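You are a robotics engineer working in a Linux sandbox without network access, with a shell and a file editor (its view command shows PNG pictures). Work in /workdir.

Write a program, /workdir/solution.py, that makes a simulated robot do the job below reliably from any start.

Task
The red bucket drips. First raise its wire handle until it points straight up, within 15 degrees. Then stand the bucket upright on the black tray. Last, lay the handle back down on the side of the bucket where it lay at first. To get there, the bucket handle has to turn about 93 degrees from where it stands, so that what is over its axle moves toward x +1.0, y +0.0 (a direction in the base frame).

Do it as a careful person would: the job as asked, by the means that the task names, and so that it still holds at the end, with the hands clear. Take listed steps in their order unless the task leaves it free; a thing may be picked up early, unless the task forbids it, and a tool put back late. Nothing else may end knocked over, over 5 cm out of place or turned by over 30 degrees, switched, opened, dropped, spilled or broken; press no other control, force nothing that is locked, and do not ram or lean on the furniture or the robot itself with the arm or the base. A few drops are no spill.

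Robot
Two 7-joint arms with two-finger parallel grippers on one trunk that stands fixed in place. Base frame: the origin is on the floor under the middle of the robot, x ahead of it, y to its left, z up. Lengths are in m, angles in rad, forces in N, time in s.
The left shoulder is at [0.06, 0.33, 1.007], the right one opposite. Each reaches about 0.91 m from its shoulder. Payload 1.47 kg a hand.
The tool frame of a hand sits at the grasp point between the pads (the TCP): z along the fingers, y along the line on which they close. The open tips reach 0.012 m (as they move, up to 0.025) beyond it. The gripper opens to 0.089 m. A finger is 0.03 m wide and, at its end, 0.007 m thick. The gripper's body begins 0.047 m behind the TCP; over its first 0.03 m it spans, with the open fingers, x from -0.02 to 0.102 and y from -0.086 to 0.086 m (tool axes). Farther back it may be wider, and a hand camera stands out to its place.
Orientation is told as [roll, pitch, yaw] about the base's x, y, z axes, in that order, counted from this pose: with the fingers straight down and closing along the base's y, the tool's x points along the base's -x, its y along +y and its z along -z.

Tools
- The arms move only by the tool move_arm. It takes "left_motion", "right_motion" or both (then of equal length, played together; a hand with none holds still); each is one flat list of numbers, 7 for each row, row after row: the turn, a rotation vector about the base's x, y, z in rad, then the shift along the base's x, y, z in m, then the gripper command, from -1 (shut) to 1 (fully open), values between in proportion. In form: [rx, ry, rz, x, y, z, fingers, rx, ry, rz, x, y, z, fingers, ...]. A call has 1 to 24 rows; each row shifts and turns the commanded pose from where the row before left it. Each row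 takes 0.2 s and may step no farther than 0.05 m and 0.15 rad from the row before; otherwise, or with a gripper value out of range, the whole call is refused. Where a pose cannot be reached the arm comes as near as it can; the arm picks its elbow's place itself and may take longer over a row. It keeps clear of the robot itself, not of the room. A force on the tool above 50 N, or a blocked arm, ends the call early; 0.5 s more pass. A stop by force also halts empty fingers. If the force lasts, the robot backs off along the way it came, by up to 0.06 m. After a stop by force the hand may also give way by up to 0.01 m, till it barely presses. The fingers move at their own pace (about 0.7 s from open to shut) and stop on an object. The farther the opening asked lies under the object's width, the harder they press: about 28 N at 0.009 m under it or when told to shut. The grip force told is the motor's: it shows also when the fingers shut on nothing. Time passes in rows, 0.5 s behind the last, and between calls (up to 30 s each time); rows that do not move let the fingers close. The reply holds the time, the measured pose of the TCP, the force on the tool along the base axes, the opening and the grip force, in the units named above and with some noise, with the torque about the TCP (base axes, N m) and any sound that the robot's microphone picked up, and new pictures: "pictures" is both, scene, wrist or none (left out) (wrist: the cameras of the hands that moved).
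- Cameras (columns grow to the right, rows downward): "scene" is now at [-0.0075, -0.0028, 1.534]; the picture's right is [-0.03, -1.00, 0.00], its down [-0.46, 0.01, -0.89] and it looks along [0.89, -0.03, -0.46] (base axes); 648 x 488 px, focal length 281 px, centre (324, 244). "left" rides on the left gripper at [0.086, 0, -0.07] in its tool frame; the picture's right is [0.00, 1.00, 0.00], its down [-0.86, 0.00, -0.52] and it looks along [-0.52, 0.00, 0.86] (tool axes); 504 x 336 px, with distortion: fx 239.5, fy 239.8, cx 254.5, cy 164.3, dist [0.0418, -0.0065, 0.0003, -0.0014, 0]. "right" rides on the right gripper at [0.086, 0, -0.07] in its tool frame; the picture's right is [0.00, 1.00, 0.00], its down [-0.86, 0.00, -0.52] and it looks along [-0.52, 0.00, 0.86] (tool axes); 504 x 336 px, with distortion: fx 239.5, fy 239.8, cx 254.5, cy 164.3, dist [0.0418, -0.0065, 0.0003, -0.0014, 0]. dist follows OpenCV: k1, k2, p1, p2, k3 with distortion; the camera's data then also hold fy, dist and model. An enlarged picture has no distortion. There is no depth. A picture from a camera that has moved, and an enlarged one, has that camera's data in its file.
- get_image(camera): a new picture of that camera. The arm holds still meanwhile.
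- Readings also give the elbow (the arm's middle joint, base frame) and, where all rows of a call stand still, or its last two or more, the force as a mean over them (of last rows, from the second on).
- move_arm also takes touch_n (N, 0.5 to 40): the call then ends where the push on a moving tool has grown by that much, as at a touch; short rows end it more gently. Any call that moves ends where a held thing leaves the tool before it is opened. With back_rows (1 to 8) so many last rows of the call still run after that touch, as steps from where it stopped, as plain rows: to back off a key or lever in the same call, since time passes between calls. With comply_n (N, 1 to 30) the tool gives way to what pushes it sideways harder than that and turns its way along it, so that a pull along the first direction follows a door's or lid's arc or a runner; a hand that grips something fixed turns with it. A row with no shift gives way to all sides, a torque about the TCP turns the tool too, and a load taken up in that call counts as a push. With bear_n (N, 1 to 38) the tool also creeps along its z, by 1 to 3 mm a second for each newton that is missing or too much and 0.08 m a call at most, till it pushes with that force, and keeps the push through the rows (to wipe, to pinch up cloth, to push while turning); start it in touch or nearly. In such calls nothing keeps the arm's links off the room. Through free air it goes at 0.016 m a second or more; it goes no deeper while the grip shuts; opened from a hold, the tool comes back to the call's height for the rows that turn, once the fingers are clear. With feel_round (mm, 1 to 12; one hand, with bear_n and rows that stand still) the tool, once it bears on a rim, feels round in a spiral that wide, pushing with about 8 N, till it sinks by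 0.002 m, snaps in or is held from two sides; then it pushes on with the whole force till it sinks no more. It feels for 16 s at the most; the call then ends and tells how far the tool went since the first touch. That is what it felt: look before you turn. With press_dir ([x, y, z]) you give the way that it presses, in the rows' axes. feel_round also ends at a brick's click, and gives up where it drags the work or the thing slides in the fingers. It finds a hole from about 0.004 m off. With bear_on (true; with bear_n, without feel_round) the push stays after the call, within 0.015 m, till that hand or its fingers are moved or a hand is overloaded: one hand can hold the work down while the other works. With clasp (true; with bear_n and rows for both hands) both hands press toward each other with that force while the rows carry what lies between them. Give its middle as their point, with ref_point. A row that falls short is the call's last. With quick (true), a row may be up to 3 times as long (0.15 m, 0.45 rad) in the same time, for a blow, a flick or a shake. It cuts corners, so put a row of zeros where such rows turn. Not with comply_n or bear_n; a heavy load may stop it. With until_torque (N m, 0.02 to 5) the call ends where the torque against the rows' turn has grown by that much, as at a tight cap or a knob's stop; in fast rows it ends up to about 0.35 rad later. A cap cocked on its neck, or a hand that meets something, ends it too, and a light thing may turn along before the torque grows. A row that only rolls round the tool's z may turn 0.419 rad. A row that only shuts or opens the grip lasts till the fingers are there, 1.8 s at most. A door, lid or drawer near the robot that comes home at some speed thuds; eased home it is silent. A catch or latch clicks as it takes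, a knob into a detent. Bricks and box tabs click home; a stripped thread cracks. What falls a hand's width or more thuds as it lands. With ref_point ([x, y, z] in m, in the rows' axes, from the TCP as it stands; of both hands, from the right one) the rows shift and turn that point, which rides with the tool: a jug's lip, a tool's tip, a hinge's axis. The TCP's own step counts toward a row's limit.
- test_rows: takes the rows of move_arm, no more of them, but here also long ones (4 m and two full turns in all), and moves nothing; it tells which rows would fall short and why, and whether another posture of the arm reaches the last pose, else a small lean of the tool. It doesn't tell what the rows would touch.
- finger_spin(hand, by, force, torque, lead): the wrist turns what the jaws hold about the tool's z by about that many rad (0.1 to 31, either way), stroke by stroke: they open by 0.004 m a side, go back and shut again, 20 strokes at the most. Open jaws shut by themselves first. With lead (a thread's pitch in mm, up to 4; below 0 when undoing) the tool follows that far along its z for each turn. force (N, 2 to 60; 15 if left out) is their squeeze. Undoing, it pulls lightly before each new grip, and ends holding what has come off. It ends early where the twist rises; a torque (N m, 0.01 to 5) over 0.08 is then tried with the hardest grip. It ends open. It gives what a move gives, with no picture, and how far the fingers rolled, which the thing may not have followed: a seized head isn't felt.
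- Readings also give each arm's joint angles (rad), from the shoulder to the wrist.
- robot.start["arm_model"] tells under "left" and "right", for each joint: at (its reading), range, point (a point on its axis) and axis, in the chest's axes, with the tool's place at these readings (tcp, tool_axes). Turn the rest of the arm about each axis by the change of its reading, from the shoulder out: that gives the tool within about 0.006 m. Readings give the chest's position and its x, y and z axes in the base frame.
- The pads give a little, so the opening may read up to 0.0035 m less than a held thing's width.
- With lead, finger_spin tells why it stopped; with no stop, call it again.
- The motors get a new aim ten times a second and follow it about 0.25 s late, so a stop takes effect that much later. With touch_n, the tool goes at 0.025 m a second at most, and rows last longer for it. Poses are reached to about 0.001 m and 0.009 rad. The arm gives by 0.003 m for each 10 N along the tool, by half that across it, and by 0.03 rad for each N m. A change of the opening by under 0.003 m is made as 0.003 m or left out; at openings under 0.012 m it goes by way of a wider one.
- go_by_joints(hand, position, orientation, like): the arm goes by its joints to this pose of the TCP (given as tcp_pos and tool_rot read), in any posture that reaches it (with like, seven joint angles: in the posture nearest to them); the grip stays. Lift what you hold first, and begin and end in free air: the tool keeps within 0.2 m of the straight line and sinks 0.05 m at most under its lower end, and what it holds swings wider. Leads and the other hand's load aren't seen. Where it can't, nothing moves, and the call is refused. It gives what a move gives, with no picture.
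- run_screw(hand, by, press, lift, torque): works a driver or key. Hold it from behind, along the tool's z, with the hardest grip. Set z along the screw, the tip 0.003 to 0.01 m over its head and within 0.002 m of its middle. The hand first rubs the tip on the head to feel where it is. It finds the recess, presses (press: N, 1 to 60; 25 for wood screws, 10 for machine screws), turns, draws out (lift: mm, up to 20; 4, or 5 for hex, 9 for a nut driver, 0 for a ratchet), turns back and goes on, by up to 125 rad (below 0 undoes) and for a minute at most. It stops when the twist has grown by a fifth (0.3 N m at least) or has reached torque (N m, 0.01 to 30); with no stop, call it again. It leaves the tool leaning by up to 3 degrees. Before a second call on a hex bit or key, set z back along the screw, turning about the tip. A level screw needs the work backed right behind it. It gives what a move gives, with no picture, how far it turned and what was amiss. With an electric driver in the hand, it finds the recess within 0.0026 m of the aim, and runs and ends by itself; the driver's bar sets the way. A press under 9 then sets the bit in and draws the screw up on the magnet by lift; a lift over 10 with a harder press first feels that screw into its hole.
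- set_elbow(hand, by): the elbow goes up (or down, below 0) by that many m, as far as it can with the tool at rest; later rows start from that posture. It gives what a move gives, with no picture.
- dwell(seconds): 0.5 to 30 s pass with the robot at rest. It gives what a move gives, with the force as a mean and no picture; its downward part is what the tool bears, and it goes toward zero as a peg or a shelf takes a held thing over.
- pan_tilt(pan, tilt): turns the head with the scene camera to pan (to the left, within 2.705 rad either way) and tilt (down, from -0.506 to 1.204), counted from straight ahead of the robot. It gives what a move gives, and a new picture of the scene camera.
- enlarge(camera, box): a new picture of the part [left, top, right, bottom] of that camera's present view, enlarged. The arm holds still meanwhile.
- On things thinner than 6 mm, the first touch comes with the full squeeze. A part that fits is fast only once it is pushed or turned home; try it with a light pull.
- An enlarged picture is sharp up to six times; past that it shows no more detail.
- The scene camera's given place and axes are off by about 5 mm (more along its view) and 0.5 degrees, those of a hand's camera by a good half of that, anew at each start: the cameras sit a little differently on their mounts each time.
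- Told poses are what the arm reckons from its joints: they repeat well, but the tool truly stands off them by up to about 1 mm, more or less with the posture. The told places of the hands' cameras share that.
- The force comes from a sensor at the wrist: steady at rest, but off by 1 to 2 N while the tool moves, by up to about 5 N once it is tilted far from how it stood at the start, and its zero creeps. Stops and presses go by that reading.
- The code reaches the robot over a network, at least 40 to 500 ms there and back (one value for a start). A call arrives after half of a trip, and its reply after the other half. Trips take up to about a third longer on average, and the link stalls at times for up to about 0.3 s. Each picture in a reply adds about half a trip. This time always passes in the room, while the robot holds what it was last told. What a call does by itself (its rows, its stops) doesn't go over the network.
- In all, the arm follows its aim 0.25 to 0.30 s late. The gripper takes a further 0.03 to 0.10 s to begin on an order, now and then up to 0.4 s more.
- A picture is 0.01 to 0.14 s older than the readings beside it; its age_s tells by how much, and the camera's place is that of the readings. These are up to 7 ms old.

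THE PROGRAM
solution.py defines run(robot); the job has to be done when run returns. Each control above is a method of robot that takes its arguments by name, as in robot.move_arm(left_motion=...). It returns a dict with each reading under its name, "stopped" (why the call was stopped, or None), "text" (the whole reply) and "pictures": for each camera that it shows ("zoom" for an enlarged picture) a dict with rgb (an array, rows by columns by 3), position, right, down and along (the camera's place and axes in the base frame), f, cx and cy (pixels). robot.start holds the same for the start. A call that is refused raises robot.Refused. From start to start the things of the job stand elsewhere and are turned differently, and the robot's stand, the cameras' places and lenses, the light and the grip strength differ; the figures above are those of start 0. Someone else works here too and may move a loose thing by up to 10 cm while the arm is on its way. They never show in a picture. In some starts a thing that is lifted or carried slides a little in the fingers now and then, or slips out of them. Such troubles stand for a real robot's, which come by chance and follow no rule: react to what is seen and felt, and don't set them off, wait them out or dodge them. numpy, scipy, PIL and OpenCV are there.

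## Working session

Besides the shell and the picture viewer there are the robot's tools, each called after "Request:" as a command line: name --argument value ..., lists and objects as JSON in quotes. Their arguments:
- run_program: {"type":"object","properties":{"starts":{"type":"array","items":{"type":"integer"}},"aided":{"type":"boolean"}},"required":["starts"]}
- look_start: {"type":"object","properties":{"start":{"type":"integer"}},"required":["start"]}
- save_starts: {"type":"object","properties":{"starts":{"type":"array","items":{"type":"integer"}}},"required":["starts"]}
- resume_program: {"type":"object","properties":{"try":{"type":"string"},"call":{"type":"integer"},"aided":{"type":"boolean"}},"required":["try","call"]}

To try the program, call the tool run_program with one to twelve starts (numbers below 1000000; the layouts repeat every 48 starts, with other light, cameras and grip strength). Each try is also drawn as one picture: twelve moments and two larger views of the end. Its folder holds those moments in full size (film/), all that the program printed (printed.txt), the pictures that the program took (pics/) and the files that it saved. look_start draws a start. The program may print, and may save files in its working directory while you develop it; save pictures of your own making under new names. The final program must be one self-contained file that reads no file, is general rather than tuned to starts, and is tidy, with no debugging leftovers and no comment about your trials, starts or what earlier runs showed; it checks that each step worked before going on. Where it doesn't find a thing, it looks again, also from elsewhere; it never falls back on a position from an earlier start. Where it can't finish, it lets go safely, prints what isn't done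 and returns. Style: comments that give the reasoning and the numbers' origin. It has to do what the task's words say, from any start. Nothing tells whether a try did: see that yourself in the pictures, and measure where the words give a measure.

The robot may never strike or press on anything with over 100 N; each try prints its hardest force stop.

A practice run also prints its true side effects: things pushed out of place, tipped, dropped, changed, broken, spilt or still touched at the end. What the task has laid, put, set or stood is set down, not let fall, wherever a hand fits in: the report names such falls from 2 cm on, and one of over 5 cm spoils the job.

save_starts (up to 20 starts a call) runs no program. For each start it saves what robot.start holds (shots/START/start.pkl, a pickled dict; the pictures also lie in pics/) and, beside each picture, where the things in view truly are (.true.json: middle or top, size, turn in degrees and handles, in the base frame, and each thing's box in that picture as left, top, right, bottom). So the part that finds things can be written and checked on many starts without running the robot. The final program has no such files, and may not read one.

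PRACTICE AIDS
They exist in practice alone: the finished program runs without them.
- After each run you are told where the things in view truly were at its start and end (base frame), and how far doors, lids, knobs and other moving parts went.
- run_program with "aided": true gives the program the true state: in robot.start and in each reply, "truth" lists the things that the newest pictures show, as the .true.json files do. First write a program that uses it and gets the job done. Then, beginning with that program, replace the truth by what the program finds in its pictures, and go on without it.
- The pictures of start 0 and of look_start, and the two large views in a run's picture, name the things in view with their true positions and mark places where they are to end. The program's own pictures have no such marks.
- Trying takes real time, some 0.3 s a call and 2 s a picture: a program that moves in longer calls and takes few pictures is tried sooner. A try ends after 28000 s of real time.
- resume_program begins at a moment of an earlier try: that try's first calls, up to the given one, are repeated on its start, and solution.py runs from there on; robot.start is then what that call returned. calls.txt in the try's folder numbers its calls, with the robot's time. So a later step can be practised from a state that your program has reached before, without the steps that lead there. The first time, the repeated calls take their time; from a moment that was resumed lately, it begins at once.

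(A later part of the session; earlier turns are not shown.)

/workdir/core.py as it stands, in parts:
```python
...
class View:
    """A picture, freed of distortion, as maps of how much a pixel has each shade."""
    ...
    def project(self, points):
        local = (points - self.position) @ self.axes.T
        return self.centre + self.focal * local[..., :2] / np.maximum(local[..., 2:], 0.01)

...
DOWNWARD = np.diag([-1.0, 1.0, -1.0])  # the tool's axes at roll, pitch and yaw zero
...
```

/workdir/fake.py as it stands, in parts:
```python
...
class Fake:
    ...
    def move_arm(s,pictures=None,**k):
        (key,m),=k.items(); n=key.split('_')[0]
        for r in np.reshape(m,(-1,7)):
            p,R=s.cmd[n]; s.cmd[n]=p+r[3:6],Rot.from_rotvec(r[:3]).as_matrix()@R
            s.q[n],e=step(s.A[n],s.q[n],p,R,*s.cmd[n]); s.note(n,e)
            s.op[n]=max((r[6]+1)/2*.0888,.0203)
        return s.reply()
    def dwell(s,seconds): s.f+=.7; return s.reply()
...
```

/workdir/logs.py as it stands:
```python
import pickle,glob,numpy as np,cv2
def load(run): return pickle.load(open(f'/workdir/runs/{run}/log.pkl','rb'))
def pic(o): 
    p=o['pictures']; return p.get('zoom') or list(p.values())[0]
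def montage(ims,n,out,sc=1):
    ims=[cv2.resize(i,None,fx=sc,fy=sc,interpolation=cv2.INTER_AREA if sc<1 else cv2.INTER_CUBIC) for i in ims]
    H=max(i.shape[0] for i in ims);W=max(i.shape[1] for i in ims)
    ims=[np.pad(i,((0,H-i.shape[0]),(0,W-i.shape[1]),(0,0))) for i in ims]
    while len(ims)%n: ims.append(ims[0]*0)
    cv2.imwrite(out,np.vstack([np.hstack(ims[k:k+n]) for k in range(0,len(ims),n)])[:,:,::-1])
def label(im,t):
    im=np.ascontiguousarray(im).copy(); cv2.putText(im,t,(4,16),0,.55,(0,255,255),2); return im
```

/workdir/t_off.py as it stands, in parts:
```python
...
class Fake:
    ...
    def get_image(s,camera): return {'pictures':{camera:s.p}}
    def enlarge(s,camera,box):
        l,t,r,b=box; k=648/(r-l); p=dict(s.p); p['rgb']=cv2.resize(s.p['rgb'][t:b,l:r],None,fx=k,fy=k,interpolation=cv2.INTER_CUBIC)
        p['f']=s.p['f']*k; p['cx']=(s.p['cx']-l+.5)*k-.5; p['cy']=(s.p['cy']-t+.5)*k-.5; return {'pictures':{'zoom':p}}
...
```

Request:
run_program --starts '[2004,2028]' --aided true

```text
start 2004: the program ran to its end; ended at 237 s after 198 calls; force stops 0; side effects: mop bucket tipped; mop bucket on the floor; mop bucket was dropped, not set down; picture: runs/022_start2004/film.png
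truly, at the start (base frame, m): bucket handle middle [0.554, -0.199, 1.186], turned to 93.0 degrees (shut 93.0, open -93.0); bucket middle [0.687, -0.204, 1.08], turned -92.0 degrees; serving tray middle [0.709, 0.115, 0.955], turned -90.0 degrees; igniter button middle [0.545, -0.362, 0.887], slid to -0.0 (shut 0.0, open 0.004); flowered tea towel loop middle [0.551, 0.47, 0.868], turned -90.0 degrees
truly, at the end (base frame, m): bucket handle middle [0.279, -0.752, 0.033], turned to 93.0 degrees (shut 93.0, open -93.0); bucket middle [0.205, -0.869, 0.131], turned 134.0 degrees; serving tray middle [0.709, 0.118, 0.955], turned -90.0 degrees
truly, parts that move: bucket handle turns from 93 (shut) to -93 (open) degrees: 93 at the start, -6.9 to 93 on the way, 93 at the end; igniter button slides from 0 (shut) to 4 (open) mm: -0 at the start, -0 to -0 on the way, -0 at the end; fifth wall cupboard door turns from 0 (shut) to 100 (open) degrees: 0 at the start, 0 to 0 on the way, 0 at the end; right counter drawer slides from 0 (shut) to 328 (open) mm: 0 at the start, 0 to 0 on the way, 0 at the end; salt box lid turns from 0 (shut) to 85 (open) degrees: -0 at the start, -0 to -0 on the way, -0 at the end; counter bin lid turns from 0 (shut) to 80 (open) degrees: -0 at the start, -0 to -0 on the way, -0 at the end; fourth wall cupboard door turns from 0 (shut) to 100 (open) degrees: 0 at the start, 0 to 0 on the way, 0 at the end
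The handle is at 93 degrees; the bucket leans by 0 and is off the tray.
The handle is at 3 degrees; the bucket leans by 0 and is off the tray.
The handle is at 1 degrees; the bucket leans by 0 and is off the tray.
The handle is at 2 degrees; the bucket leans by 5 and is off the tray.
The handle is at 0 degrees; the bucket leans by 8 and is off the tray.
Setback: no upright red bucket is in sight.
Not done: stand the bucket on the tray, lay the handle down.

start 2028: the program ran to its end; ended at 220 s after 178 calls; force stops 0; side effects: mop bucket/bail is still touched; picture: runs/022_start2028/film.png
truly, at the start (base frame, m): bucket handle middle [0.547, -0.1, 1.186], turned to 93.0 degrees (shut 93.0, open -93.0); bucket middle [0.68, -0.1, 1.08], turned -90.0 degrees; serving tray middle [0.636, 0.191, 0.955], turned -88.0 degrees
truly, at the end (base frame, m): bucket handle middle [0.389, 0.403, 1.352], turned to 0.9 degrees (shut 93.0, open -93.0); bucket middle [0.401, 0.407, 1.107], turned -65.0 degrees; serving tray middle [0.636, 0.192, 0.955], turned -88.0 degrees; fourth wall cupboard door middle [0.775, 0.345, 1.592], turned to 0.0 degrees (shut 0.0, open 100.0)
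truly, parts that move: bucket handle turns from 93 (shut) to -93 (open) degrees: 93 at the start, -19 to 93 on the way, 0.9 at the end; fourth wall cupboard door turns from 0 (shut) to 100 (open) degrees: 0 at the start, 0 to 0 on the way, 0 at the end; fifth wall cupboard door turns from 0 (shut) to 100 (open) degrees: 0 at the start, 0 to 0 on the way, 0 at the end; right counter drawer slides from 0 (shut) to 328 (open) mm: 0 at the start, 0 to 0 on the way, 0 at the end; igniter button slides from 0 (shut) to 4 (open) mm: -0 at the start, -0 to -0 on the way, -0 at the end; salt box lid turns from 0 (shut) to 85 (open) degrees: -0 at the start, -0 to -0 on the way, -0 at the end; counter bin lid turns from 0 (shut) to 80 (open) degrees: -0 at the start, -0 to -0 on the way, -0 at the end
The handle is at 93 degrees; the bucket leans by 1 and is off the tray.
The handle is at 1 degrees; the bucket leans by 0 and is off the tray.
The handle is at -2 degrees; the bucket leans by 4 and is off the tray.
The handle is at -5 degrees; the bucket leans by 6 and is off the tray.
The bucket stands on the tray.
Setback: the bucket or its handle is not where it should be.
Setback: no upright red bucket is in sight.
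Not done: lay the handle down.
```

View /workdir/runs/022_start2004/film.png

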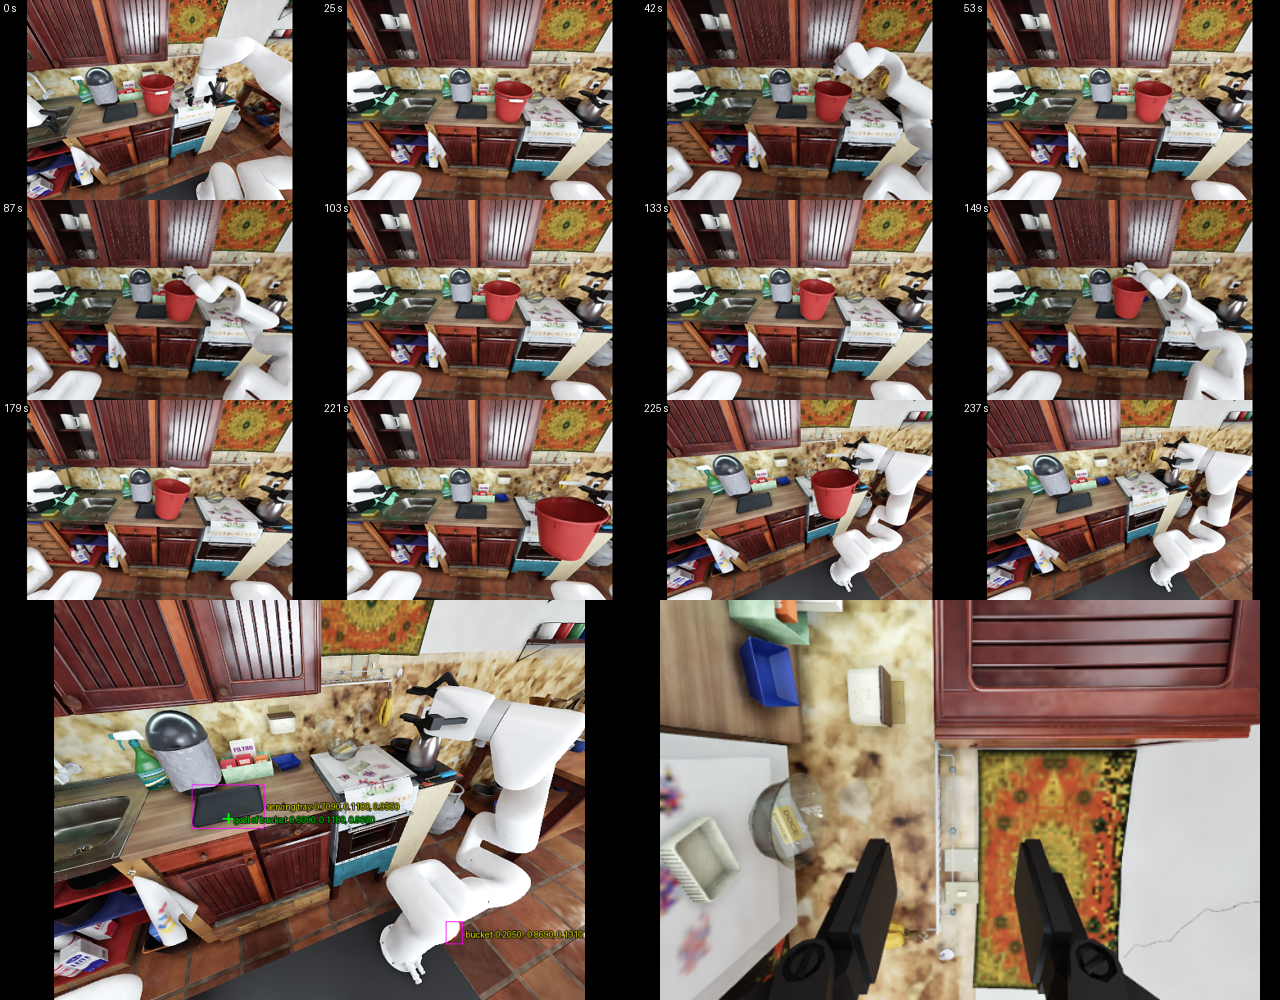

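View /workdir/runs/022_start2028/film.png

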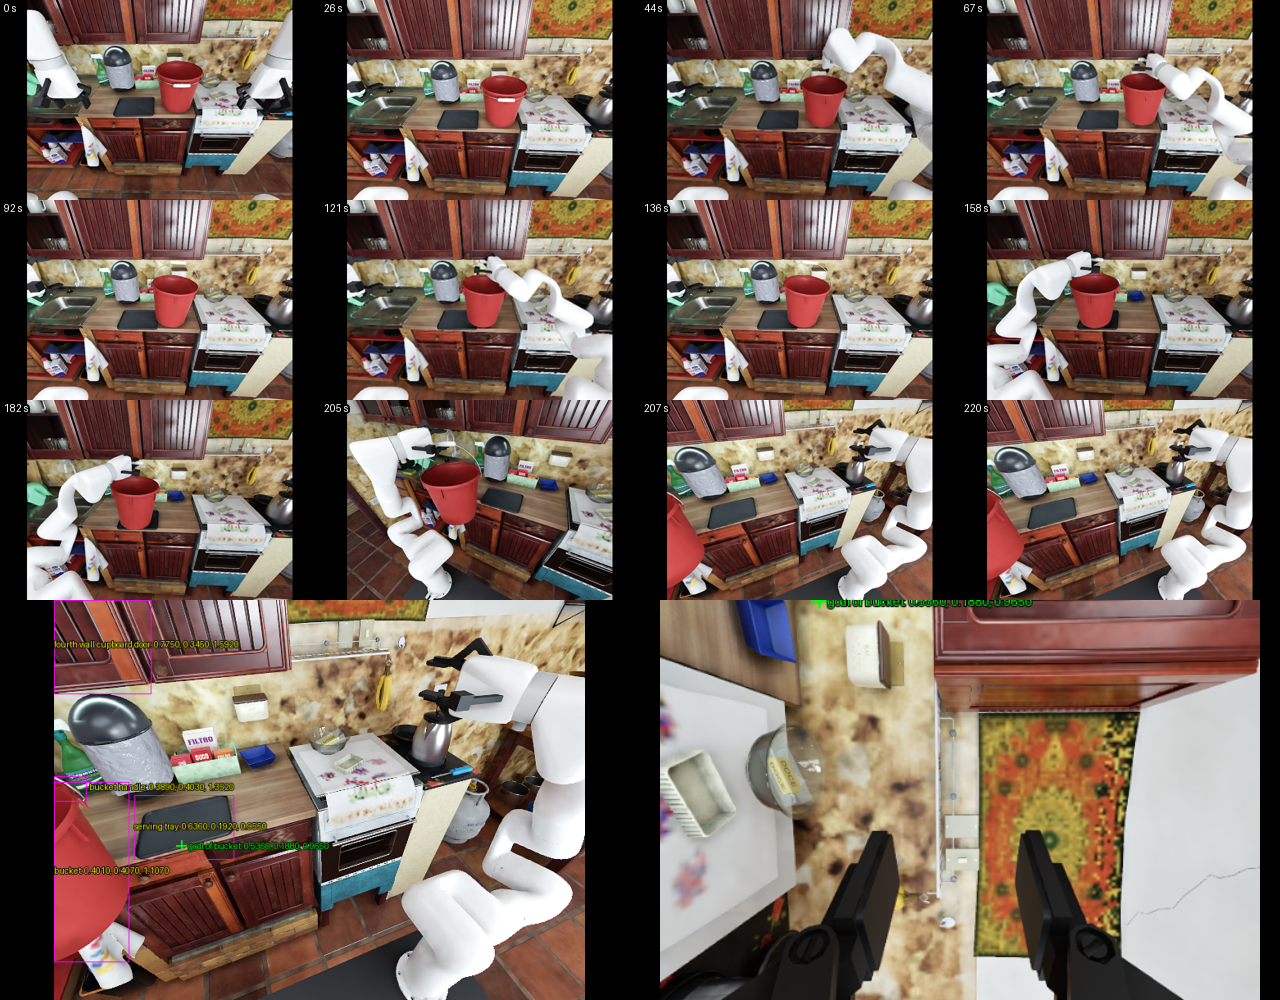

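```bash
cd /workdir && cut -c1-260 runs/022_start2028/trace.txt | sed -e 's/ q \[[^]]*\]//' | tail -75
```

```text
#86 119.4 bring_within_reach/carry/set_down move r tcp [ 653.1    1.6 1351.4] F [ 1.7  0.2 -3.4] op 20.4 el [0.32, -0.43, 1.12] 
#87 120.6 bring_within_reach/carry/set_down dwel r tcp [ 653.     1.6 1351.6] F [ 1.8  0.2 -3.4] op 20.4 el [0.32, -0.43, 1.12] 
#88 121.5 bring_within_reach/carry/set_down move r tcp [ 653.1    1.6 1350.4] F [ 1.7  0.2 -3.6] op 20.4 el [0.32, -0.43, 1.12] 
#89 122.7 bring_within_reach/carry/set_down dwel r tcp [ 653.1    1.7 1350.2] F [ 1.9  0.1 -3.3] op 20.4 el [0.32, -0.43, 1.12] 
#90 123.6 bring_within_reach/carry/set_down move r tcp [ 653.3    1.5 1349.1] F [ 1.9 -0.1 -1.7] op 20.4 el [0.32, -0.43, 1.12] 
#91 124.8 bring_within_reach/carry/set_down dwel r tcp [ 653.3    1.4 1349.1] F [ 1.9 -0.2 -0.3] op 20.4 el [0.32, -0.43, 1.12] 
#92 126.1 withdraw move r tcp [ 653.3    1.4 1349.1] F [1.9 0.1 0.9] op 50.0 el [0.32, -0.43, 1.12] 
#93 127.3 withdraw/back_out move r tcp [ 621.6  -13.  1344.8] F [ 1.8 -0.1  0.7] op 50.0 el [0.31, -0.46, 1.12] 
#94 129.1 withdraw/back_out move r tcp [ 521.3  -15.9 1344.3] F [1.8 0.  1.1] op 50.0 el [0.28, -0.49, 1.13] 
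#95 130.2 withdraw/back_out move r tcp [ 521.7  -15.4 1379. ] F [ 2.  -0.1  0.8] op 50.0 el [0.28, -0.48, 1.14] 
#96 133.1 withdraw/park move r tcp [ 389.5 -418.2 1378.1] F [1.9 0.7 1. ] op 50.0 el [0.02, -0.62, 1.0] 
#97 134.3 withdraw/park set_ r tcp [ 389.  -418.8 1379.3] F [1.7 0.1 0.8] op 50.0 el [0.1, -0.62, 0.97] 
   fit#100 survey/find_bucket/find_body body_shape [ 664.    -3.2 1209.     0.     5.6   -0.3    0. ] m [0.9, 0.88] err [ 5.  -8.2  6.   0.  -0.5 -0.8 -0.2] griperr [ 3.5 -7.   6.2] true swing 0.2
   fit#100 survey/find_bucket bucket_shape [ 663.7   -3.8 1208.2   -0.2    5.9   -0.7   -4.6] m [0.99, 0.89, 0.88] err [ 4.7 -8.8  5.2 -0.2 -0.3 -1.2 -4.8] griperr [13.6 -8.2  5. ] true swing 0.2
   fit#102 survey/find_tray tray_shape [633.2 175.1 964.1   2.5] m [0.93]
#103 140.9 carry_and_lay/carry move l tcp [ 604.5   19.3 1348.8] F [ 0.4 -0.4 -0.9] op 50.0 el [0.26, 0.48, 1.17] 
#104 142.1 carry_and_lay/carry set_ l tcp [ 603.7   19.6 1348.6] F [ 0.3 -0.2 -0.6] op 50.0 el [0.31, 0.46, 1.1] 
   fit#105 carry_and_lay/carry/look bucket_shape [ 652.1    6.  1204.2   -0.4    6.8   -0.6   -3.1] m [0.96, 0.94, 0.0] err [-6.9  1.   1.2 -0.4  0.7 -1.1 -3.3] griperr [-1.1 -0.7  0.9] true swing 0.2
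#106 144.0 carry_and_lay/carry move l tcp [ 654.6   -9.6 1347.8] F [ 0.1 -0.2 -1. ] op 50.0 el [0.33, 0.42, 1.1] 
#107 146.1 carry_and_lay/carry move l tcp [ 655.2   -9.  1347.8] F [ 0.2 -0.4 -1.7] op 20.4 el [0.32, 0.42, 1.11] 
#108 148.6 carry_and_lay/carry move l tcp [ 654.9   -9.5 1370. ] F [ 0.5 -0.3 -5. ] op 20.4 el [0.32, 0.41, 1.12] 
   fit#109 carry_and_lay/carry/look bucket_shape [ 654.     5.4 1227.6   -0.4    6.7   -0.5   -3.1] m [0.92, 0.89, 0.0] err [-5.   1.4  1.6 -0.4  0.6 -0.5 -3.2] griperr [ 1.9 -0.2  1.3] true swing 0.1
#110 152.1 carry_and_lay/carry/travel_to_tray move l tcp [ 600.7  160.  1370.7] F [ 0.4 -0.6 -5.1] op 19.9 el [0.27, 0.54, 1.07] 
   fit#113 carry_and_lay/carry/travel_to_tray/find_at_tray/find_body body_shape [ 604.9  163.9 1230.    -0.     4.7    0.1    0. ] m [0.6, 0.96] err [ 7.9 -6.1  4.  -1.  -0.9  0.1  1.9] griperr [ 3.3 -3.9  4.3] true swing -1.9 foot [-38.9   3.3] tilt 6
   fit#115 carry_and_lay/carry/travel_to_tray/find_at_tray/find_tray tray_shape [634.7 180.6 962.7   2.2] m [0.83]
#116 156.4 carry_and_lay/carry/travel_to_tray move l tcp [ 627.8  176.6 1370.6] F [ 0.2 -0.3 -4.9] op 19.9 el [0.27, 0.53, 1.07] 
   fit#119 carry_and_lay/carry/travel_to_tray/find_at_tray/find_body body_shape [ 630.2  179.4 1230.1    0.     4.6   -0.1    0. ] m [0.73, 0.96] err [ 7.2 -6.6  4.1 -1.  -1.  -0.1  2. ] griperr [ 2.  -4.2  4.4] true swing -2.0 foot [-12.4  18.4] tilt 5
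   fit#121 carry_and_lay/carry/travel_to_tray/find_at_tray/find_tray tray_shape [634.7 180.5 962.7   2.2] m [0.87]
#122 159.9 carry_and_lay/carry/travel_to_tray move l tcp [ 628.9  178.  1371.2] F [ 0.2 -0.6 -4.9] op 19.9 el [0.27, 0.53, 1.07] 
#123 161.2 carry_and_lay/carry/set_down dwel l tcp [ 629.1  177.9 1370.9] F [ 0.1 -0.5 -5. ] op 19.9 el [0.27, 0.53, 1.07] 
#124 162.3 carry_and_lay/carry/set_down move l tcp [ 629.3  177.9 1365.6] F [ 0.  -0.5 -5.2] op 19.9 el [0.27, 0.54, 1.06] 
#125 163.5 carry_and_lay/carry/set_down dwel l tcp [ 629.1  177.7 1365.8] F [ 0.2 -0.2 -5. ] op 19.9 el [0.27, 0.54, 1.06] 
#126 164.4 carry_and_lay/carry/set_down move l tcp [ 629.5  177.8 1364.2] F [-0.1 -0.5 -5.1] op 19.9 el [0.27, 0.54, 1.06] 
#127 165.7 carry_and_lay/carry/set_down dwel l tcp [ 629.4  177.7 1364.4] F [ 0.  -0.3 -4.8] op 19.9 el [0.27, 0.54, 1.06] 
#128 166.6 carry_and_lay/carry/set_down move l tcp [ 629.6  177.7 1362.2] F [ 0.1 -0.5 -4.7] op 19.9 el [0.27, 0.54, 1.06] 
#129 167.8 carry_and_lay/carry/set_down dwel l tcp [ 629.6  177.7 1362.5] F [-0.1 -0.3 -4.9] op 19.9 el [0.27, 0.54, 1.06] 
#130 168.7 carry_and_lay/carry/set_down move l tcp [ 629.5  178.1 1361.5] F [ 0.1 -0.6 -4.9] op 19.9 el [0.27, 0.54, 1.06] 
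#131 169.9 carry_and_lay/carry/set_down dwel l tcp [ 629.4  177.9 1361.6] F [ 0.1 -0.7 -4.9] op 19.9 el [0.27, 0.54, 1.06] 
#132 170.7 carry_and_lay/carry/set_down move l tcp [ 629.4  177.8 1359.6] F [-0.2 -0.3 -4.9] op 19.9 el [0.27, 0.54, 1.06] 
#133 172.0 carry_and_lay/carry/set_down dwel l tcp [ 629.4  177.8 1359.8] F [-0.1 -0.2 -4.8] op 19.9 el [0.27, 0.54, 1.06] 
#134 172.9 carry_and_lay/carry/set_down move l tcp [ 628.9  178.  1357.9] F [ 0.1 -0.2 -5. ] op 19.9 el [0.27, 0.54, 1.06] 
#135 174.1 carry_and_lay/carry/set_down dwel l tcp [ 629.1  178.1 1358.2] F [ 0.1 -0.5 -4.7] op 19.9 el [0.27, 0.54, 1.06] 
#136 175.0 carry_and_lay/carry/set_down move l tcp [ 629.1  177.9 1356.4] F [ 0.3 -0.5 -4.6] op 19.9 el [0.27, 0.54, 1.06] 
#137 176.3 carry_and_lay/carry/set_down dwel l tcp [ 629.1  177.8 1356.4] F [ 0.1 -0.4 -4.2] op 19.9 el [0.27, 0.54, 1.06] 
#138 177.2 carry_and_lay/carry/set_down move l tcp [ 629.3  178.1 1356.1] F [ 0.6 -0.3 -3. ] op 19.9 el [0.27, 0.54, 1.05] 
#139 178.4 carry_and_lay/carry/set_down dwel l tcp [ 629.4  177.9 1356.1] F [ 0.7 -0.4 -2.5] op 19.9 el [0.27, 0.54, 1.05] 
#140 179.3 carry_and_lay/carry/set_down move l tcp [ 629.9  178.5 1354.3] F [ 1.9 -0.2 -0.4] op 19.9 el [0.27, 0.54, 1.05] 
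#141 180.5 carry_and_lay/carry/set_down dwel l tcp [ 629.4  178.3 1353.8] F [ 1.5 -0.2 -0.8] op 19.9 el [0.27, 0.54, 1.05] 
   fit#144 carry_and_lay/find_at_tray/find_body body_shape [ 638.2  181.6 1212.7   -0.     4.7    1.8    0. ] m [0.56, 0.97] err [ 8.2 -6.4  3.7 -3.  -0.9 -0.3 -2. ] griperr [12.6 -3.9  3.8] true swing 2.0 foot [-14.   20.4] tilt 6
   fit#146 carry_and_lay/find_at_tray/find_tray tray_shape [642.2 181.  954.6   2.4] m [0.97]
   fit#147 carry_and_lay/look bucket_shape [ 629.7  190.4 1210.5    1.4    6.4    2.     1.8] m [0.97, 0.93, 0.0] err [-0.3  2.4  1.5 -1.6  0.8 -0.  -0.1] griperr [-0.3  0.6  1.4] true swing 1.9 foot [-14.   20.4] tilt 6
#148 184.6 carry_and_lay move l tcp [ 629.4  178.2 1353.9] F [ 0.   0.  -1.6] op 30.4 el [0.27, 0.54, 1.05] 
#149 186.9 carry_and_lay/lay_handle move l tcp [ 627.9  174.6 1353.9] F [-0.2 -0.1 -4.5] op 30.9 el [0.25, 0.45, 1.2] 
#150 187.8 carry_and_lay/lay_handle move l tcp [ 627.9  174.3 1353.7] F [ 0.  -0.2 -4.7] op 30.9 el [0.25, 0.45, 1.2] 
   fit#151 carry_and_lay/lay_handle/look bucket_shape [ 618.9  179.1 1210.9    1.7    5.5    2.4    1.2] m [0.53, 0.54, 0.0] err [  7.9  -6.9  -1.1 -23.3   3.5  -0.2   0.4] griperr [  6.3 -14.9  -1.6] true swing 0.8 foot [-35.7   3.9] tilt 3
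#152 190.7 carry_and_lay/lay_handle move l tcp [ 573.1  164.4 1353.8] F [ 0.1 -0.1 -4.2] op 30.9 el [0.23, 0.46, 1.21] 
#153 193.4 carry_and_lay/lay_handle move l tcp [ 486.4  168.8 1280.9] F [-0.2 -0.5 -0.1] op 30.0 el [0.22, 0.51, 1.18] 
   fit#154 carry_and_lay/lay_handle/look bucket_shape [ 609.9  172.2 1216.2    2.3    5.8    2.5   64.1] m [0.19, 0.0, 0.0] err [ 37.9  -1.8  11.2 -23.7   5.8  -2.6   4.9] griperr [15.3 40.9 -4.6] true swing 59.2 foot [-86.3 -15. ] tilt 5
#155 194.7 withdraw move l tcp [ 486.4  168.8 1281. ] F [-0.2 -0.4 -0.4] op 50.0 el [0.22, 0.51, 1.18] 
#156 196.2 withdraw/back_out move l tcp [ 455.8  165.9 1296.3] F [ 0.6 -0.1 -1.4] op 50.4 el [0.21, 0.51, 1.19] 
#157 198.0 withdraw/back_out move l tcp [ 355.2  167.6 1295.1] F [-0.3 -0.4 -1.7] op 50.4 el [0.2, 0.51, 1.2] 
#158 199.5 withdraw/back_out move l tcp [ 389.5  166.9 1378.4] F [-0.3 -0.3 -4.5] op 50.8 el [0.19, 0.48, 1.23] 
#159 201.6 withdraw/park move l tcp [ 389.6  420.5 1378.2] F [ 0.1 -0.7 -4.7] op 50.8 el [0.15, 0.61, 0.96] 
   fit#162 survey/find_bucket/find_body body_shape [ 401.8  416.1 1217.5    0.    -0.4   -1.     0. ] m [0.51, 0.1] err [  8.8  -2.9  -1.5 -19.   -6.   -0.5  -0.9] griperr [ 9.8 13.  -0.7] true swing 0.9
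   fit#165 survey/find_bucket/find_body body_shape [ 401.2  407.6 1223.6    0.     2.6   -1.1    0. ] m [0.68, 0.53] err [  7.2  -4.4   5.6 -19.   -0.5   0.4  -0.8] griperr [10.2 -2.6  5.8] true swing 0.8
   fit#168 survey/find_bucket/find_body body_shape [ 420.9  415.5 1199.5    0.     0.2    0.     0. ] m [0.47, 0.73] err [ 23.9   7.5 -18.5 -19.   -1.9   2.1  -0.8] griperr [ 31.1  12.9 -18.2] true swing 0.8
   fit#168 survey/find_bucket bucket_shape [ 422.6  416.3 1196.9  -49.2    0.4   -0.1   93. ] m [0.0, 0.13, 0.71] err [ 25.6   8.3 -21.1 -68.2  -1.6   1.9  92.2] griperr [ -62.   123.7 -172.8] true swing 0.8
#169 209.9 survey move l tcp [ 330.3  200.5 1419.2] F [ 0.2  0.1 -4.7] op 50.8 el [0.16, 0.57, 1.14] 
   fit#171 survey/find_bucket/find_body body_shape [ 401.   222.9 1197.8    0.    -0.     0.1    0. ] m [0.4, 0.0] err [ 86.   -2.1 -65.2  15.  -12.4   0.1  -0.2] griperr [ 86.8  28.8 -61.9] true swing 0.2
#172 212.5 survey/park move l tcp [ 390.2  419.  1378. ] F [ 0.2 -0.9 -5.1] op 50.8 el [0.02, 0.62, 1.0] 
#173 213.7 survey/park set_ l tcp [ 390.6  419.7 1379.1] F [ 1.  -1.1 -4.7] op 50.8 el [0.1, 0.62, 0.97] 
#174 216.1 survey move r tcp [ 329.1 -198.2 1418.2] F [ 1.3  0.6 -0.1] op 50.0 el [0.14, -0.58, 1.15] 
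   fit#176 survey/find_bucket/find_body body_shape [ 474.   -17.5 1213.1   -0.     0.     1.2    0. ] m [0.2, 0.11] err [  82.  -423.5   -5.9  -25.    -0.5    1.7   -0.9] griperr [  88.5 -421.2   -5.9] true swing 0.9
#177 218.7 survey/park move r tcp [ 389.1 -418.3 1378.9] F [1.8 0.7 0.8] op 50.0 el [0.02, -0.62, 1.0] 
#178 220.0 survey/park set_ r tcp [ 389.3 -418.8 1379. ] F [1.9 0.4 0.9] op 50.0 el [0.11, -0.62, 0.97] 
```

```bash
cd /workdir && cut -c1-250 runs/022_start2004/trace.txt | sed -e 's/ q \[[^]]*\]//' | grep -v set_down | sed -n '/^#5[0-9] /,$p' | cut -c1-230 | tail -70
```

```text
(no output)
```

```bash
cd /workdir && sed -e 's/ q \[[^]]*\]//' runs/022_start2004/trace.txt | grep -v set_down | cut -c1-230 | tail -62 | head -50
```

```text
   fit#79 survey/find_bucket/find_body body_shape [ 702.9 -126.7 1194.1    0.     0.3    0.3    0. ] m [0.87, 0.84] err [ 9.9 -3.7  1.1  2.   0.3  0.3 -1.7] griperr [15.1 -4.5  1.1] true swing 1.7
   fit#79 survey/find_bucket bucket_shape [ 703.2 -126.9 1193.4    0.6    0.3    0.1    0.8] m [0.99, 0.87, 0.84] err [10.2 -3.9  0.4  2.6  0.3  0.1 -0.9] griperr [12.7 -4.8  0.5] true swing 1.7
   fit#81 survey/find_tray tray_shape [719.5 114.9 948.6   0. ] m [0.93]
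#82 107.6 bring_within_reach/carry move r tcp [ 624.3 -152.8 1330.8] F [ 0.8  2.4 -1.2] op 50.0 el [0.23, -0.55, 1.12] 
#83 108.5 bring_within_reach/carry set_ r tcp [ 623.6 -152.4 1330.8] F [ 0.9  2.5 -1.2] op 50.0 el [0.24, -0.54, 1.1] 
   fit#84 bring_within_reach/carry/look bucket_shape [ 692.2 -121.6 1192.     0.3    0.5    0.5    1.6] m [0.65, 0.97, 0.0] err [-0.8  1.4 -1.   2.3  0.5  0.5 -0.1] griperr [ 0.6  0.  -1. ] true swing 1.7
#85 110.5 bring_within_reach/carry move r tcp [ 683.1 -125.2 1335.3] F [ 0.7  2.6 -0.9] op 50.0 el [0.28, -0.5, 1.11] 
#86 111.8 bring_within_reach/carry move r tcp [ 682.1 -124.8 1337.3] F [0.7 2.7 1.7] op 20.4 el [0.28, -0.5, 1.11] 
#87 113.4 bring_within_reach/carry move r tcp [ 682.5 -125.1 1358.5] F [ 0.7  2.5 -5.4] op 20.4 el [0.28, -0.49, 1.12] 
   fit#88 bring_within_reach/carry/look bucket_shape [ 692.8 -122.2 1213.9   -0.1    0.3    0.5    1.7] m [0.71, 0.93, 0.0] err [-0.2  0.8 -0.1  1.9  0.3  0.5  0.3] griperr [ 0.2 -0.1 -0.1] true swing 1.4
#89 115.0 bring_within_reach/carry move r tcp [ 687.7  -64.8 1357.8] F [ 0.8  2.  -5. ] op 20.4 el [0.3, -0.45, 1.13] 
#97 123.5 withdraw move r tcp [ 687.   -64.9 1350.4] F [ 1.   2.6 -1.2] op 50.0 el [0.3, -0.46, 1.13] 
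#98 124.8 withdraw/back_out move r tcp [ 653.5  -75.2 1347.6] F [ 1.2  2.3 -1.2] op 50.0 el [0.28, -0.48, 1.13] 
#99 126.4 withdraw/back_out move r tcp [ 553.7  -75.6 1347.5] F [ 1.1  2.2 -1.1] op 50.0 el [0.25, -0.51, 1.14] 
#100 127.4 withdraw/back_out move r tcp [ 553.5  -75.9 1378.9] F [ 0.8  2.3 -1.1] op 50.0 el [0.25, -0.5, 1.15] 
#101 130.9 withdraw/park move r tcp [ 389.4 -420.1 1378.8] F [ 0.7  2.3 -1. ] op 50.0 el [0.02, -0.63, 1.0] 
#102 132.1 withdraw/park set_ r tcp [ 389.5 -420.2 1379. ] F [ 0.7  2.3 -0.9] op 50.0 el [0.1, -0.62, 0.97] 
   fit#105 survey/find_bucket/find_body body_shape [ 705.1  -87.7 1202.5   -0.     5.     0.     0. ] m [0.85, 0.88] err [ 7.1 -1.7  0.5  2.  -0.6  0.  -2.9] griperr [14.4 -0.4  0.8] true swing 2.9
   fit#105 survey/find_bucket bucket_shape [ 705.4  -89.1 1202.6   -0.4    5.5    0.2    1.7] m [0.99, 0.87, 0.88] err [ 7.4 -3.1  0.6  1.6 -0.1  0.2 -1.2] griperr [10.8 -3.1  0.7] true swing 2.9
   fit#107 survey/find_tray tray_shape [708.1 110.8 958.5   0.2] m [0.9]
#108 138.6 bring_within_reach/carry move r tcp [ 625.5 -130.8 1337.4] F [ 1.   2.8 -0.9] op 50.0 el [0.25, -0.53, 1.11] 
#109 139.6 bring_within_reach/carry set_ r tcp [ 624.5 -131.  1337.7] F [ 0.8  2.5 -0.9] op 50.0 el [0.26, -0.53, 1.09] 
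   fit#110 bring_within_reach/carry/look bucket_shape [ 696.1  -84.4 1201.    -0.7    5.8    0.5    2.3] m [0.69, 0.95, 0.0] err [-1.9  1.6 -1.   1.3  0.2  0.5 -0.6] griperr [ 1.   0.9 -0.9] true swing 2.9
#111 141.6 bring_within_reach/carry move r tcp [ 685.4 -101.4 1344.2] F [ 1.1  2.5 -1. ] op 50.0 el [0.3, -0.48, 1.1] 
#112 142.8 bring_within_reach/carry move r tcp [ 684.8 -101.2 1345. ] F [0.6 2.1 1.7] op 20.4 el [0.3, -0.48, 1.1] 
#113 144.4 bring_within_reach/carry move r tcp [ 684.9 -101.5 1366.7] F [ 1.   2.5 -5. ] op 20.4 el [0.3, -0.48, 1.11] 
   fit#114 bring_within_reach/carry/look bucket_shape [ 697.1  -85.7 1222.9   -1.2    5.6    0.4    3.2] m [0.69, 0.97, 0.0] err [ 0.1  1.3 -0.1  0.8  0.   0.9  0.7] griperr [ 0.8  1.3 -0.1] true swing 2.5
#115 145.8 bring_within_reach/carry move r tcp [ 686.1  -51.2 1366.5] F [ 0.8  2.3 -5.1] op 20.4 el [0.31, -0.44, 1.12] 
#137 169.7 withdraw move r tcp [ 686.   -51.2 1350.1] F [ 1.1  2.5 -1. ] op 50.0 el [0.31, -0.45, 1.12] 
#138 171.0 withdraw/back_out move r tcp [ 652.9  -63.2 1344.4] F [ 0.9  2.4 -1. ] op 50.0 el [0.29, -0.48, 1.12] 
#139 172.6 withdraw/back_out move r tcp [ 552.8  -63.2 1345.2] F [ 1.4  2.3 -0.6] op 50.0 el [0.26, -0.51, 1.13] 
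#140 173.6 withdraw/back_out move r tcp [ 552.9  -62.5 1379.2] F [ 0.8  2.6 -0.8] op 50.0 el [0.27, -0.5, 1.14] 
#141 176.2 withdraw/park move r tcp [ 387.4 -420.4 1379.2] F [ 0.5  1.9 -0.9] op 50.0 el [0.02, -0.62, 1.0] 
#142 177.4 withdraw/park set_ r tcp [ 388.2 -420.5 1379.4] F [ 1.   2.5 -0.7] op 50.0 el [0.1, -0.62, 0.97] 
   fit#145 survey/find_bucket/find_body body_shape [ 704.7  -49.9 1205.7    0.     7.    -0.2    0. ] m [0.79, 0.76] err [ 6.7 -0.9  0.7  2.  -0.6 -0.2 -2.7] griperr [13.   0.4  1. ] true swing 2.7
   fit#145 survey/find_bucket bucket_shape [ 704.9  -52.5 1205.5   -1.4    7.9   -0.1    0.2] m [0.99, 0.92, 0.91] err [ 6.9 -3.5  0.5  0.6  0.3 -0.1 -2.5] griperr [12.8 -4.6  0.6] true swing 2.7
   fit#147 survey/find_tray tray_shape [703.6 109.  962.8   0.2] m [0.89]
#148 183.2 bring_within_reach/carry move r tcp [ 629.2 -104.6 1338. ] F [ 1.3  2.3 -0.9] op 50.0 el [0.27, -0.52, 1.1] 
   fit#149 bring_within_reach/carry/look bucket_shape [ 694.7  -48.  1204.1   -1.1    8.2    0.1    1.2] m [0.72, 0.97, 0.0] err [-3.3  1.  -0.9  0.9  0.6  0.1 -1.5] griperr [ 0.9 -0.7 -1. ] true swing 2.7
#150 185.2 bring_within_reach/carry move r tcp [ 685.9  -71.4 1345.5] F [ 1.3  2.3 -0.8] op 50.0 el [0.3, -0.47, 1.11] 
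#151 186.5 bring_within_reach/carry move r tcp [ 684.8  -71.9 1347.4] F [0.5 1.5 2.1] op 20.4 el [0.3, -0.47, 1.11] 
#152 188.1 bring_within_reach/carry move r tcp [ 685.8  -71.8 1368.8] F [ 1.2  2.3 -5.1] op 20.4 el [0.3, -0.46, 1.12] 
   fit#153 bring_within_reach/carry/look bucket_shape [ 697.9  -49.1 1225.8   -1.3    8.     0.1    1.8] m [0.74, 1.0, 0.0] err [-1.1  0.9 -0.2  0.7  0.3  0.6 -0.5] griperr [ 1.6  0.  -0.2] true swing 2.3
#154 189.7 bring_within_reach/carry move r tcp [ 685.7  -31.6 1368.6] F [ 1.1  2.2 -4.8] op 20.4 el [0.31, -0.43, 1.12] 
#174 212.0 withdraw move r tcp [ 685.2  -31.2 1351.4] F [ 1.2  2.5 -1.2] op 50.4 el [0.31, -0.44, 1.12] 
#175 213.4 withdraw/back_out move r tcp [ 653.5  -44.6 1346.2] F [ 1.2  2.6 -1.2] op 50.4 el [0.3, -0.47, 1.12] 
#176 215.0 withdraw/back_out move r tcp [ 553.2  -43.  1346.6] F [ 1.6  2.  -1.9] op 50.4 el [0.27, -0.5, 1.13] 
#177 216.0 withdraw/back_out move r tcp [ 553.2  -42.  1378.3] F [ 0.8  1.9 -2.5] op 50.4 el [0.27, -0.49, 1.14] 
#178 218.8 withdraw/park move r tcp [ 388. -421. 1377.] F [ 0.5  2.  -5.1] op 51.2 el [0.02, -0.62, 1.0] 
#179 220.0 withdraw/park set_ r tcp [ 388.  -420.8 1377.8] F [ 1.  2. -5.] op 51.2 el [0.1, -0.62, 0.97] 
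```

```bash
cd /workdir && sed -e 's/ q \[[^]]*\]//' runs/022_start2004/trace.txt | sed -n '/^#154/,/^#175/p' | cut -c1-170; sed -n 168,182p runs/022_start2004/calls.txt | cut -c1-200
cat core.py > solution.py; cat >> solution.py <<'E'

def run(robot):
    import pickle
    out=[]
    def snap(tag):
        v=robot.get_image(camera='scene')['pictures']['scene']
        r=robot.dwell(seconds=.5); p=np.array(r['right_tcp_pos']); px=View(v).project(np.array([.69,-.02,1.25]))
        z=robot.enlarge(camera='scene',box=[int(px[0]-120),int(px[1]-80),int(px[0]+120),int(px[1]+100)])['pictures']['zoom']['rgb']
        h=robot.get_image(camera='right')
        t={k['name']:k for k in h.get('truth',[])}
        print(tag,p.round(3),np.round(r['right_ft_force'],1),r['right_opening'],[(t[k].get('centre'),t[k].get('tilt'),t[k].get('yaw'),t[k].get('now')) for k in('bucket','bucket handle') if k in t])
        out.append((z,h['pictures']['right']['rgb']))
    snap('0')
    R=Rotation.from_euler('xyz',robot.start['right_tool_rot']).as_matrix()@DOWNWARD
    g=2*.05/.0888-1
    robot.move_arm(right_motion=[0,0,0,*(-.035/3*R[:,2]),g]*3,pictures='none'); snap('1')
    for k in range(2):
        robot.move_arm(right_motion=[0,0,0,-.02,0,0,g]*2,pictures='none'); snap(str(k+2))
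    pickle.dump(out,open('snaps.pkl','wb'))
E
```

```text
#154 189.7 bring_within_reach/carry move r tcp [ 685.7  -31.6 1368.6] F [ 1.1  2.2 -4.8] op 20.4 el [0.31, -0.43, 1.12] 
#155 190.8 bring_within_reach/carry/set_down dwel r tcp [ 685.6  -31.7 1368.6] F [ 1.   2.1 -5. ] op 20.4 el [0.31, -0.43, 1.12] 
#156 192.7 bring_within_reach/carry/set_down move r tcp [ 685.7  -31.2 1364.2] F [ 1.   2.3 -4.8] op 20.4 el [0.31, -0.43, 1.12] 
#157 193.8 bring_within_reach/carry/set_down dwel r tcp [ 685.8  -31.3 1364. ] F [ 1.   2.4 -4.9] op 20.4 el [0.31, -0.43, 1.12] 
#158 194.7 bring_within_reach/carry/set_down move r tcp [ 685.5  -31.5 1362.9] F [ 1.   2.5 -5.2] op 20.4 el [0.31, -0.43, 1.12] 
#159 195.9 bring_within_reach/carry/set_down dwel r tcp [ 685.4  -31.3 1362.9] F [ 1.1  2.3 -5. ] op 20.4 el [0.31, -0.43, 1.12] 
#160 196.7 bring_within_reach/carry/set_down move r tcp [ 686.   -31.5 1360.7] F [ 1.   2.3 -5.2] op 20.4 el [0.31, -0.44, 1.12] 
#161 197.9 bring_within_reach/carry/set_down dwel r tcp [ 685.8  -31.3 1360.9] F [ 0.9  2.2 -5. ] op 20.4 el [0.31, -0.44, 1.12] 
#162 198.7 bring_within_reach/carry/set_down move r tcp [ 685.   -31.5 1360. ] F [ 1.1  2.  -5. ] op 20.4 el [0.31, -0.44, 1.12] 
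#163 199.9 bring_within_reach/carry/set_down dwel r tcp [ 684.9  -31.2 1360.1] F [ 1.1  2.3 -5.1] op 20.4 el [0.31, -0.44, 1.12] 
#164 200.8 bring_within_reach/carry/set_down move r tcp [ 685.3  -31.4 1357.8] F [ 1.3  2.4 -5. ] op 20.4 el [0.31, -0.44, 1.12] 
#165 201.9 bring_within_reach/carry/set_down dwel r tcp [ 685.1  -31.2 1358.1] F [ 1.   2.4 -5. ] op 20.4 el [0.31, -0.44, 1.12] 
#166 202.8 bring_within_reach/carry/set_down move r tcp [ 685.   -31.1 1356.7] F [ 1.1  2.6 -4.9] op 20.4 el [0.31, -0.44, 1.12] 
#167 203.9 bring_within_reach/carry/set_down dwel r tcp [ 685.1  -31.1 1356.4] F [ 1.2  2.2 -5.1] op 20.4 el [0.31, -0.44, 1.12] 
#168 204.8 bring_within_reach/carry/set_down move r tcp [ 685.3  -31.  1355.4] F [ 1.   2.1 -5. ] op 20.4 el [0.31, -0.44, 1.12] 
#169 205.9 bring_within_reach/carry/set_down dwel r tcp [ 685.3  -31.  1355.5] F [ 1.   2.2 -5.1] op 20.4 el [0.31, -0.44, 1.12] 
#170 206.8 bring_within_reach/carry/set_down move r tcp [ 685.2  -31.1 1353.5] F [ 1.2  2.2 -5.2] op 20.4 el [0.31, -0.44, 1.12] 
#171 207.9 bring_within_reach/carry/set_down dwel r tcp [ 685.3  -31.1 1353.7] F [ 0.9  2.2 -5.2] op 20.4 el [0.31, -0.44, 1.12] 
#172 209.6 bring_within_reach/carry/set_down move r tcp [ 685.2  -31.4 1352.8] F [ 1.2  1.9 -2.3] op 20.4 el [0.31, -0.44, 1.12] 
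#173 210.8 bring_within_reach/carry/set_down dwel r tcp [ 685.3  -31.4 1352.8] F [ 1.1  2.1 -1.4] op 20.4 el [0.31, -0.44, 1.12] 
#174 212.0 withdraw move r tcp [ 685.2  -31.2 1351.4] F [ 1.2  2.5 -1.2] op 50.4 el [0.31, -0.44, 1.12] 
#175 213.4 withdraw/back_out move r tcp [ 653.5  -44.6 1346.2] F [ 1.2  2.6 -1.2] op 50.4 el [0.3, -0.47, 1.12] 
168 204.8 s move_arm
169 205.9 s dwell
170 206.8 s move_arm
171 207.9 s dwell
172 209.6 s move_arm
173 210.8 s dwell
174 212.0 s move_arm
175 213.4 s move_arm
176 215.0 s move_arm
177 216.0 s move_arm
178 218.8 s move_arm
179 220.0 s set_elbow
180 221.1 s pan_tilt
181 221.2 s get_image
182 221.4 s enlarge
```

Request:
resume_program --try "022_start2004" --call 174 --aided true

```text
start 2004: the program ran to its end; ended at 221 s after 19 calls; force stops 0; side effects: mop bucket/bail is still touched; picture: runs/023_start2004/film.png
truly, at the start (base frame, m): bucket handle middle [0.554, -0.199, 1.186], turned to 93.0 degrees (shut 93.0, open -93.0); bucket middle [0.687, -0.204, 1.08], turned -92.0 degrees; serving tray middle [0.709, 0.115, 0.955], turned -90.0 degrees; igniter button middle [0.545, -0.362, 0.887], slid to -0.0 (shut 0.0, open 0.004); flowered tea towel loop middle [0.551, 0.47, 0.868], turned -90.0 degrees
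truly, at the end (base frame, m): bucket handle middle [0.614, 0.007, 1.329], turned to 23.8 degrees (shut 93.0, open -93.0); bucket middle [0.662, -0.016, 1.094], turned -117.0 degrees; serving tray middle [0.709, 0.118, 0.955], turned -90.0 degrees; fifth wall cupboard door middle [0.775, -0.129, 1.591], turned to 0.0 degrees (shut 0.0, open 100.0); counter bin lid middle [0.857, 0.245, 1.238], turned to -0.0 degrees (shut 0.0, open 80.0); fourth wall cupboard door middle [0.775, 0.245, 1.592], turned to 0.0 degrees (shut 0.0, open 100.0)
truly, parts that move: bucket handle turns from 93 (shut) to -93 (open) degrees: 93 at the start, 1.4 to 93 on the way, 23.8 at the end; igniter button slides from 0 (shut) to 4 (open) mm: -0 at the start, -0 to -0 on the way, -0 at the end; fifth wall cupboard door turns from 0 (shut) to 100 (open) degrees: 0 at the start, 0 to 0 on the way, 0 at the end; right counter drawer slides from 0 (shut) to 328 (open) mm: 0 at the start, 0 to 0 on the way, 0 at the end; salt box lid turns from 0 (shut) to 85 (open) degrees: -0 at the start, -0 to -0 on the way, -0 at the end; counter bin lid turns from 0 (shut) to 80 (open) degrees: -0 at the start, -0 to -0 on the way, -0 at the end; fourth wall cupboard door turns from 0 (shut) to 100 (open) degrees: 0 at the start, 0 to 0 on the way, 0 at the end
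0 [ 0.685 -0.031  1.351] [ 1.1  2.3 -1.6] 0.0504 [([0.702, 0.03, 1.095], 3, -93.0, None), ([0.693, 0.043, 1.339], None, None, 6.4)]
1 [ 0.653 -0.044  1.347] [ 1.1  2.5 -1.2] 0.0504 [([0.699, 0.024, 1.094], 0, -93.0, None), ([0.665, 0.025, 1.335], None, None, 14.8)]
2 [ 0.614 -0.044  1.347] [ 0.9  2.5 -1.2] 0.0504 [([0.684, 0.007, 1.095], 0, -104.0, None), ([0.639, 0.016, 1.332], None, None, 20.4)]
3 [ 0.573 -0.045  1.347] [ 1.2  2.  -1.3] 0.0504 [([0.662, -0.016, 1.094], 0, -117.0, None), ([0.614, 0.007, 1.329], None, None, 23.8)]
```

```bash
cd /workdir && python3 - <<'E'
import pickle
from logs import *
s=pickle.load(open('runs/023_start2004/snaps.pkl','rb'))
ims=[cv2.resize(z,(440,330)) for z,h in s]+[cv2.resize(np.rot90(h).copy(),(220,330)) for z,h in s]
montage(ims,4,'v/hook.png')
E
```

```text
(no output)
```

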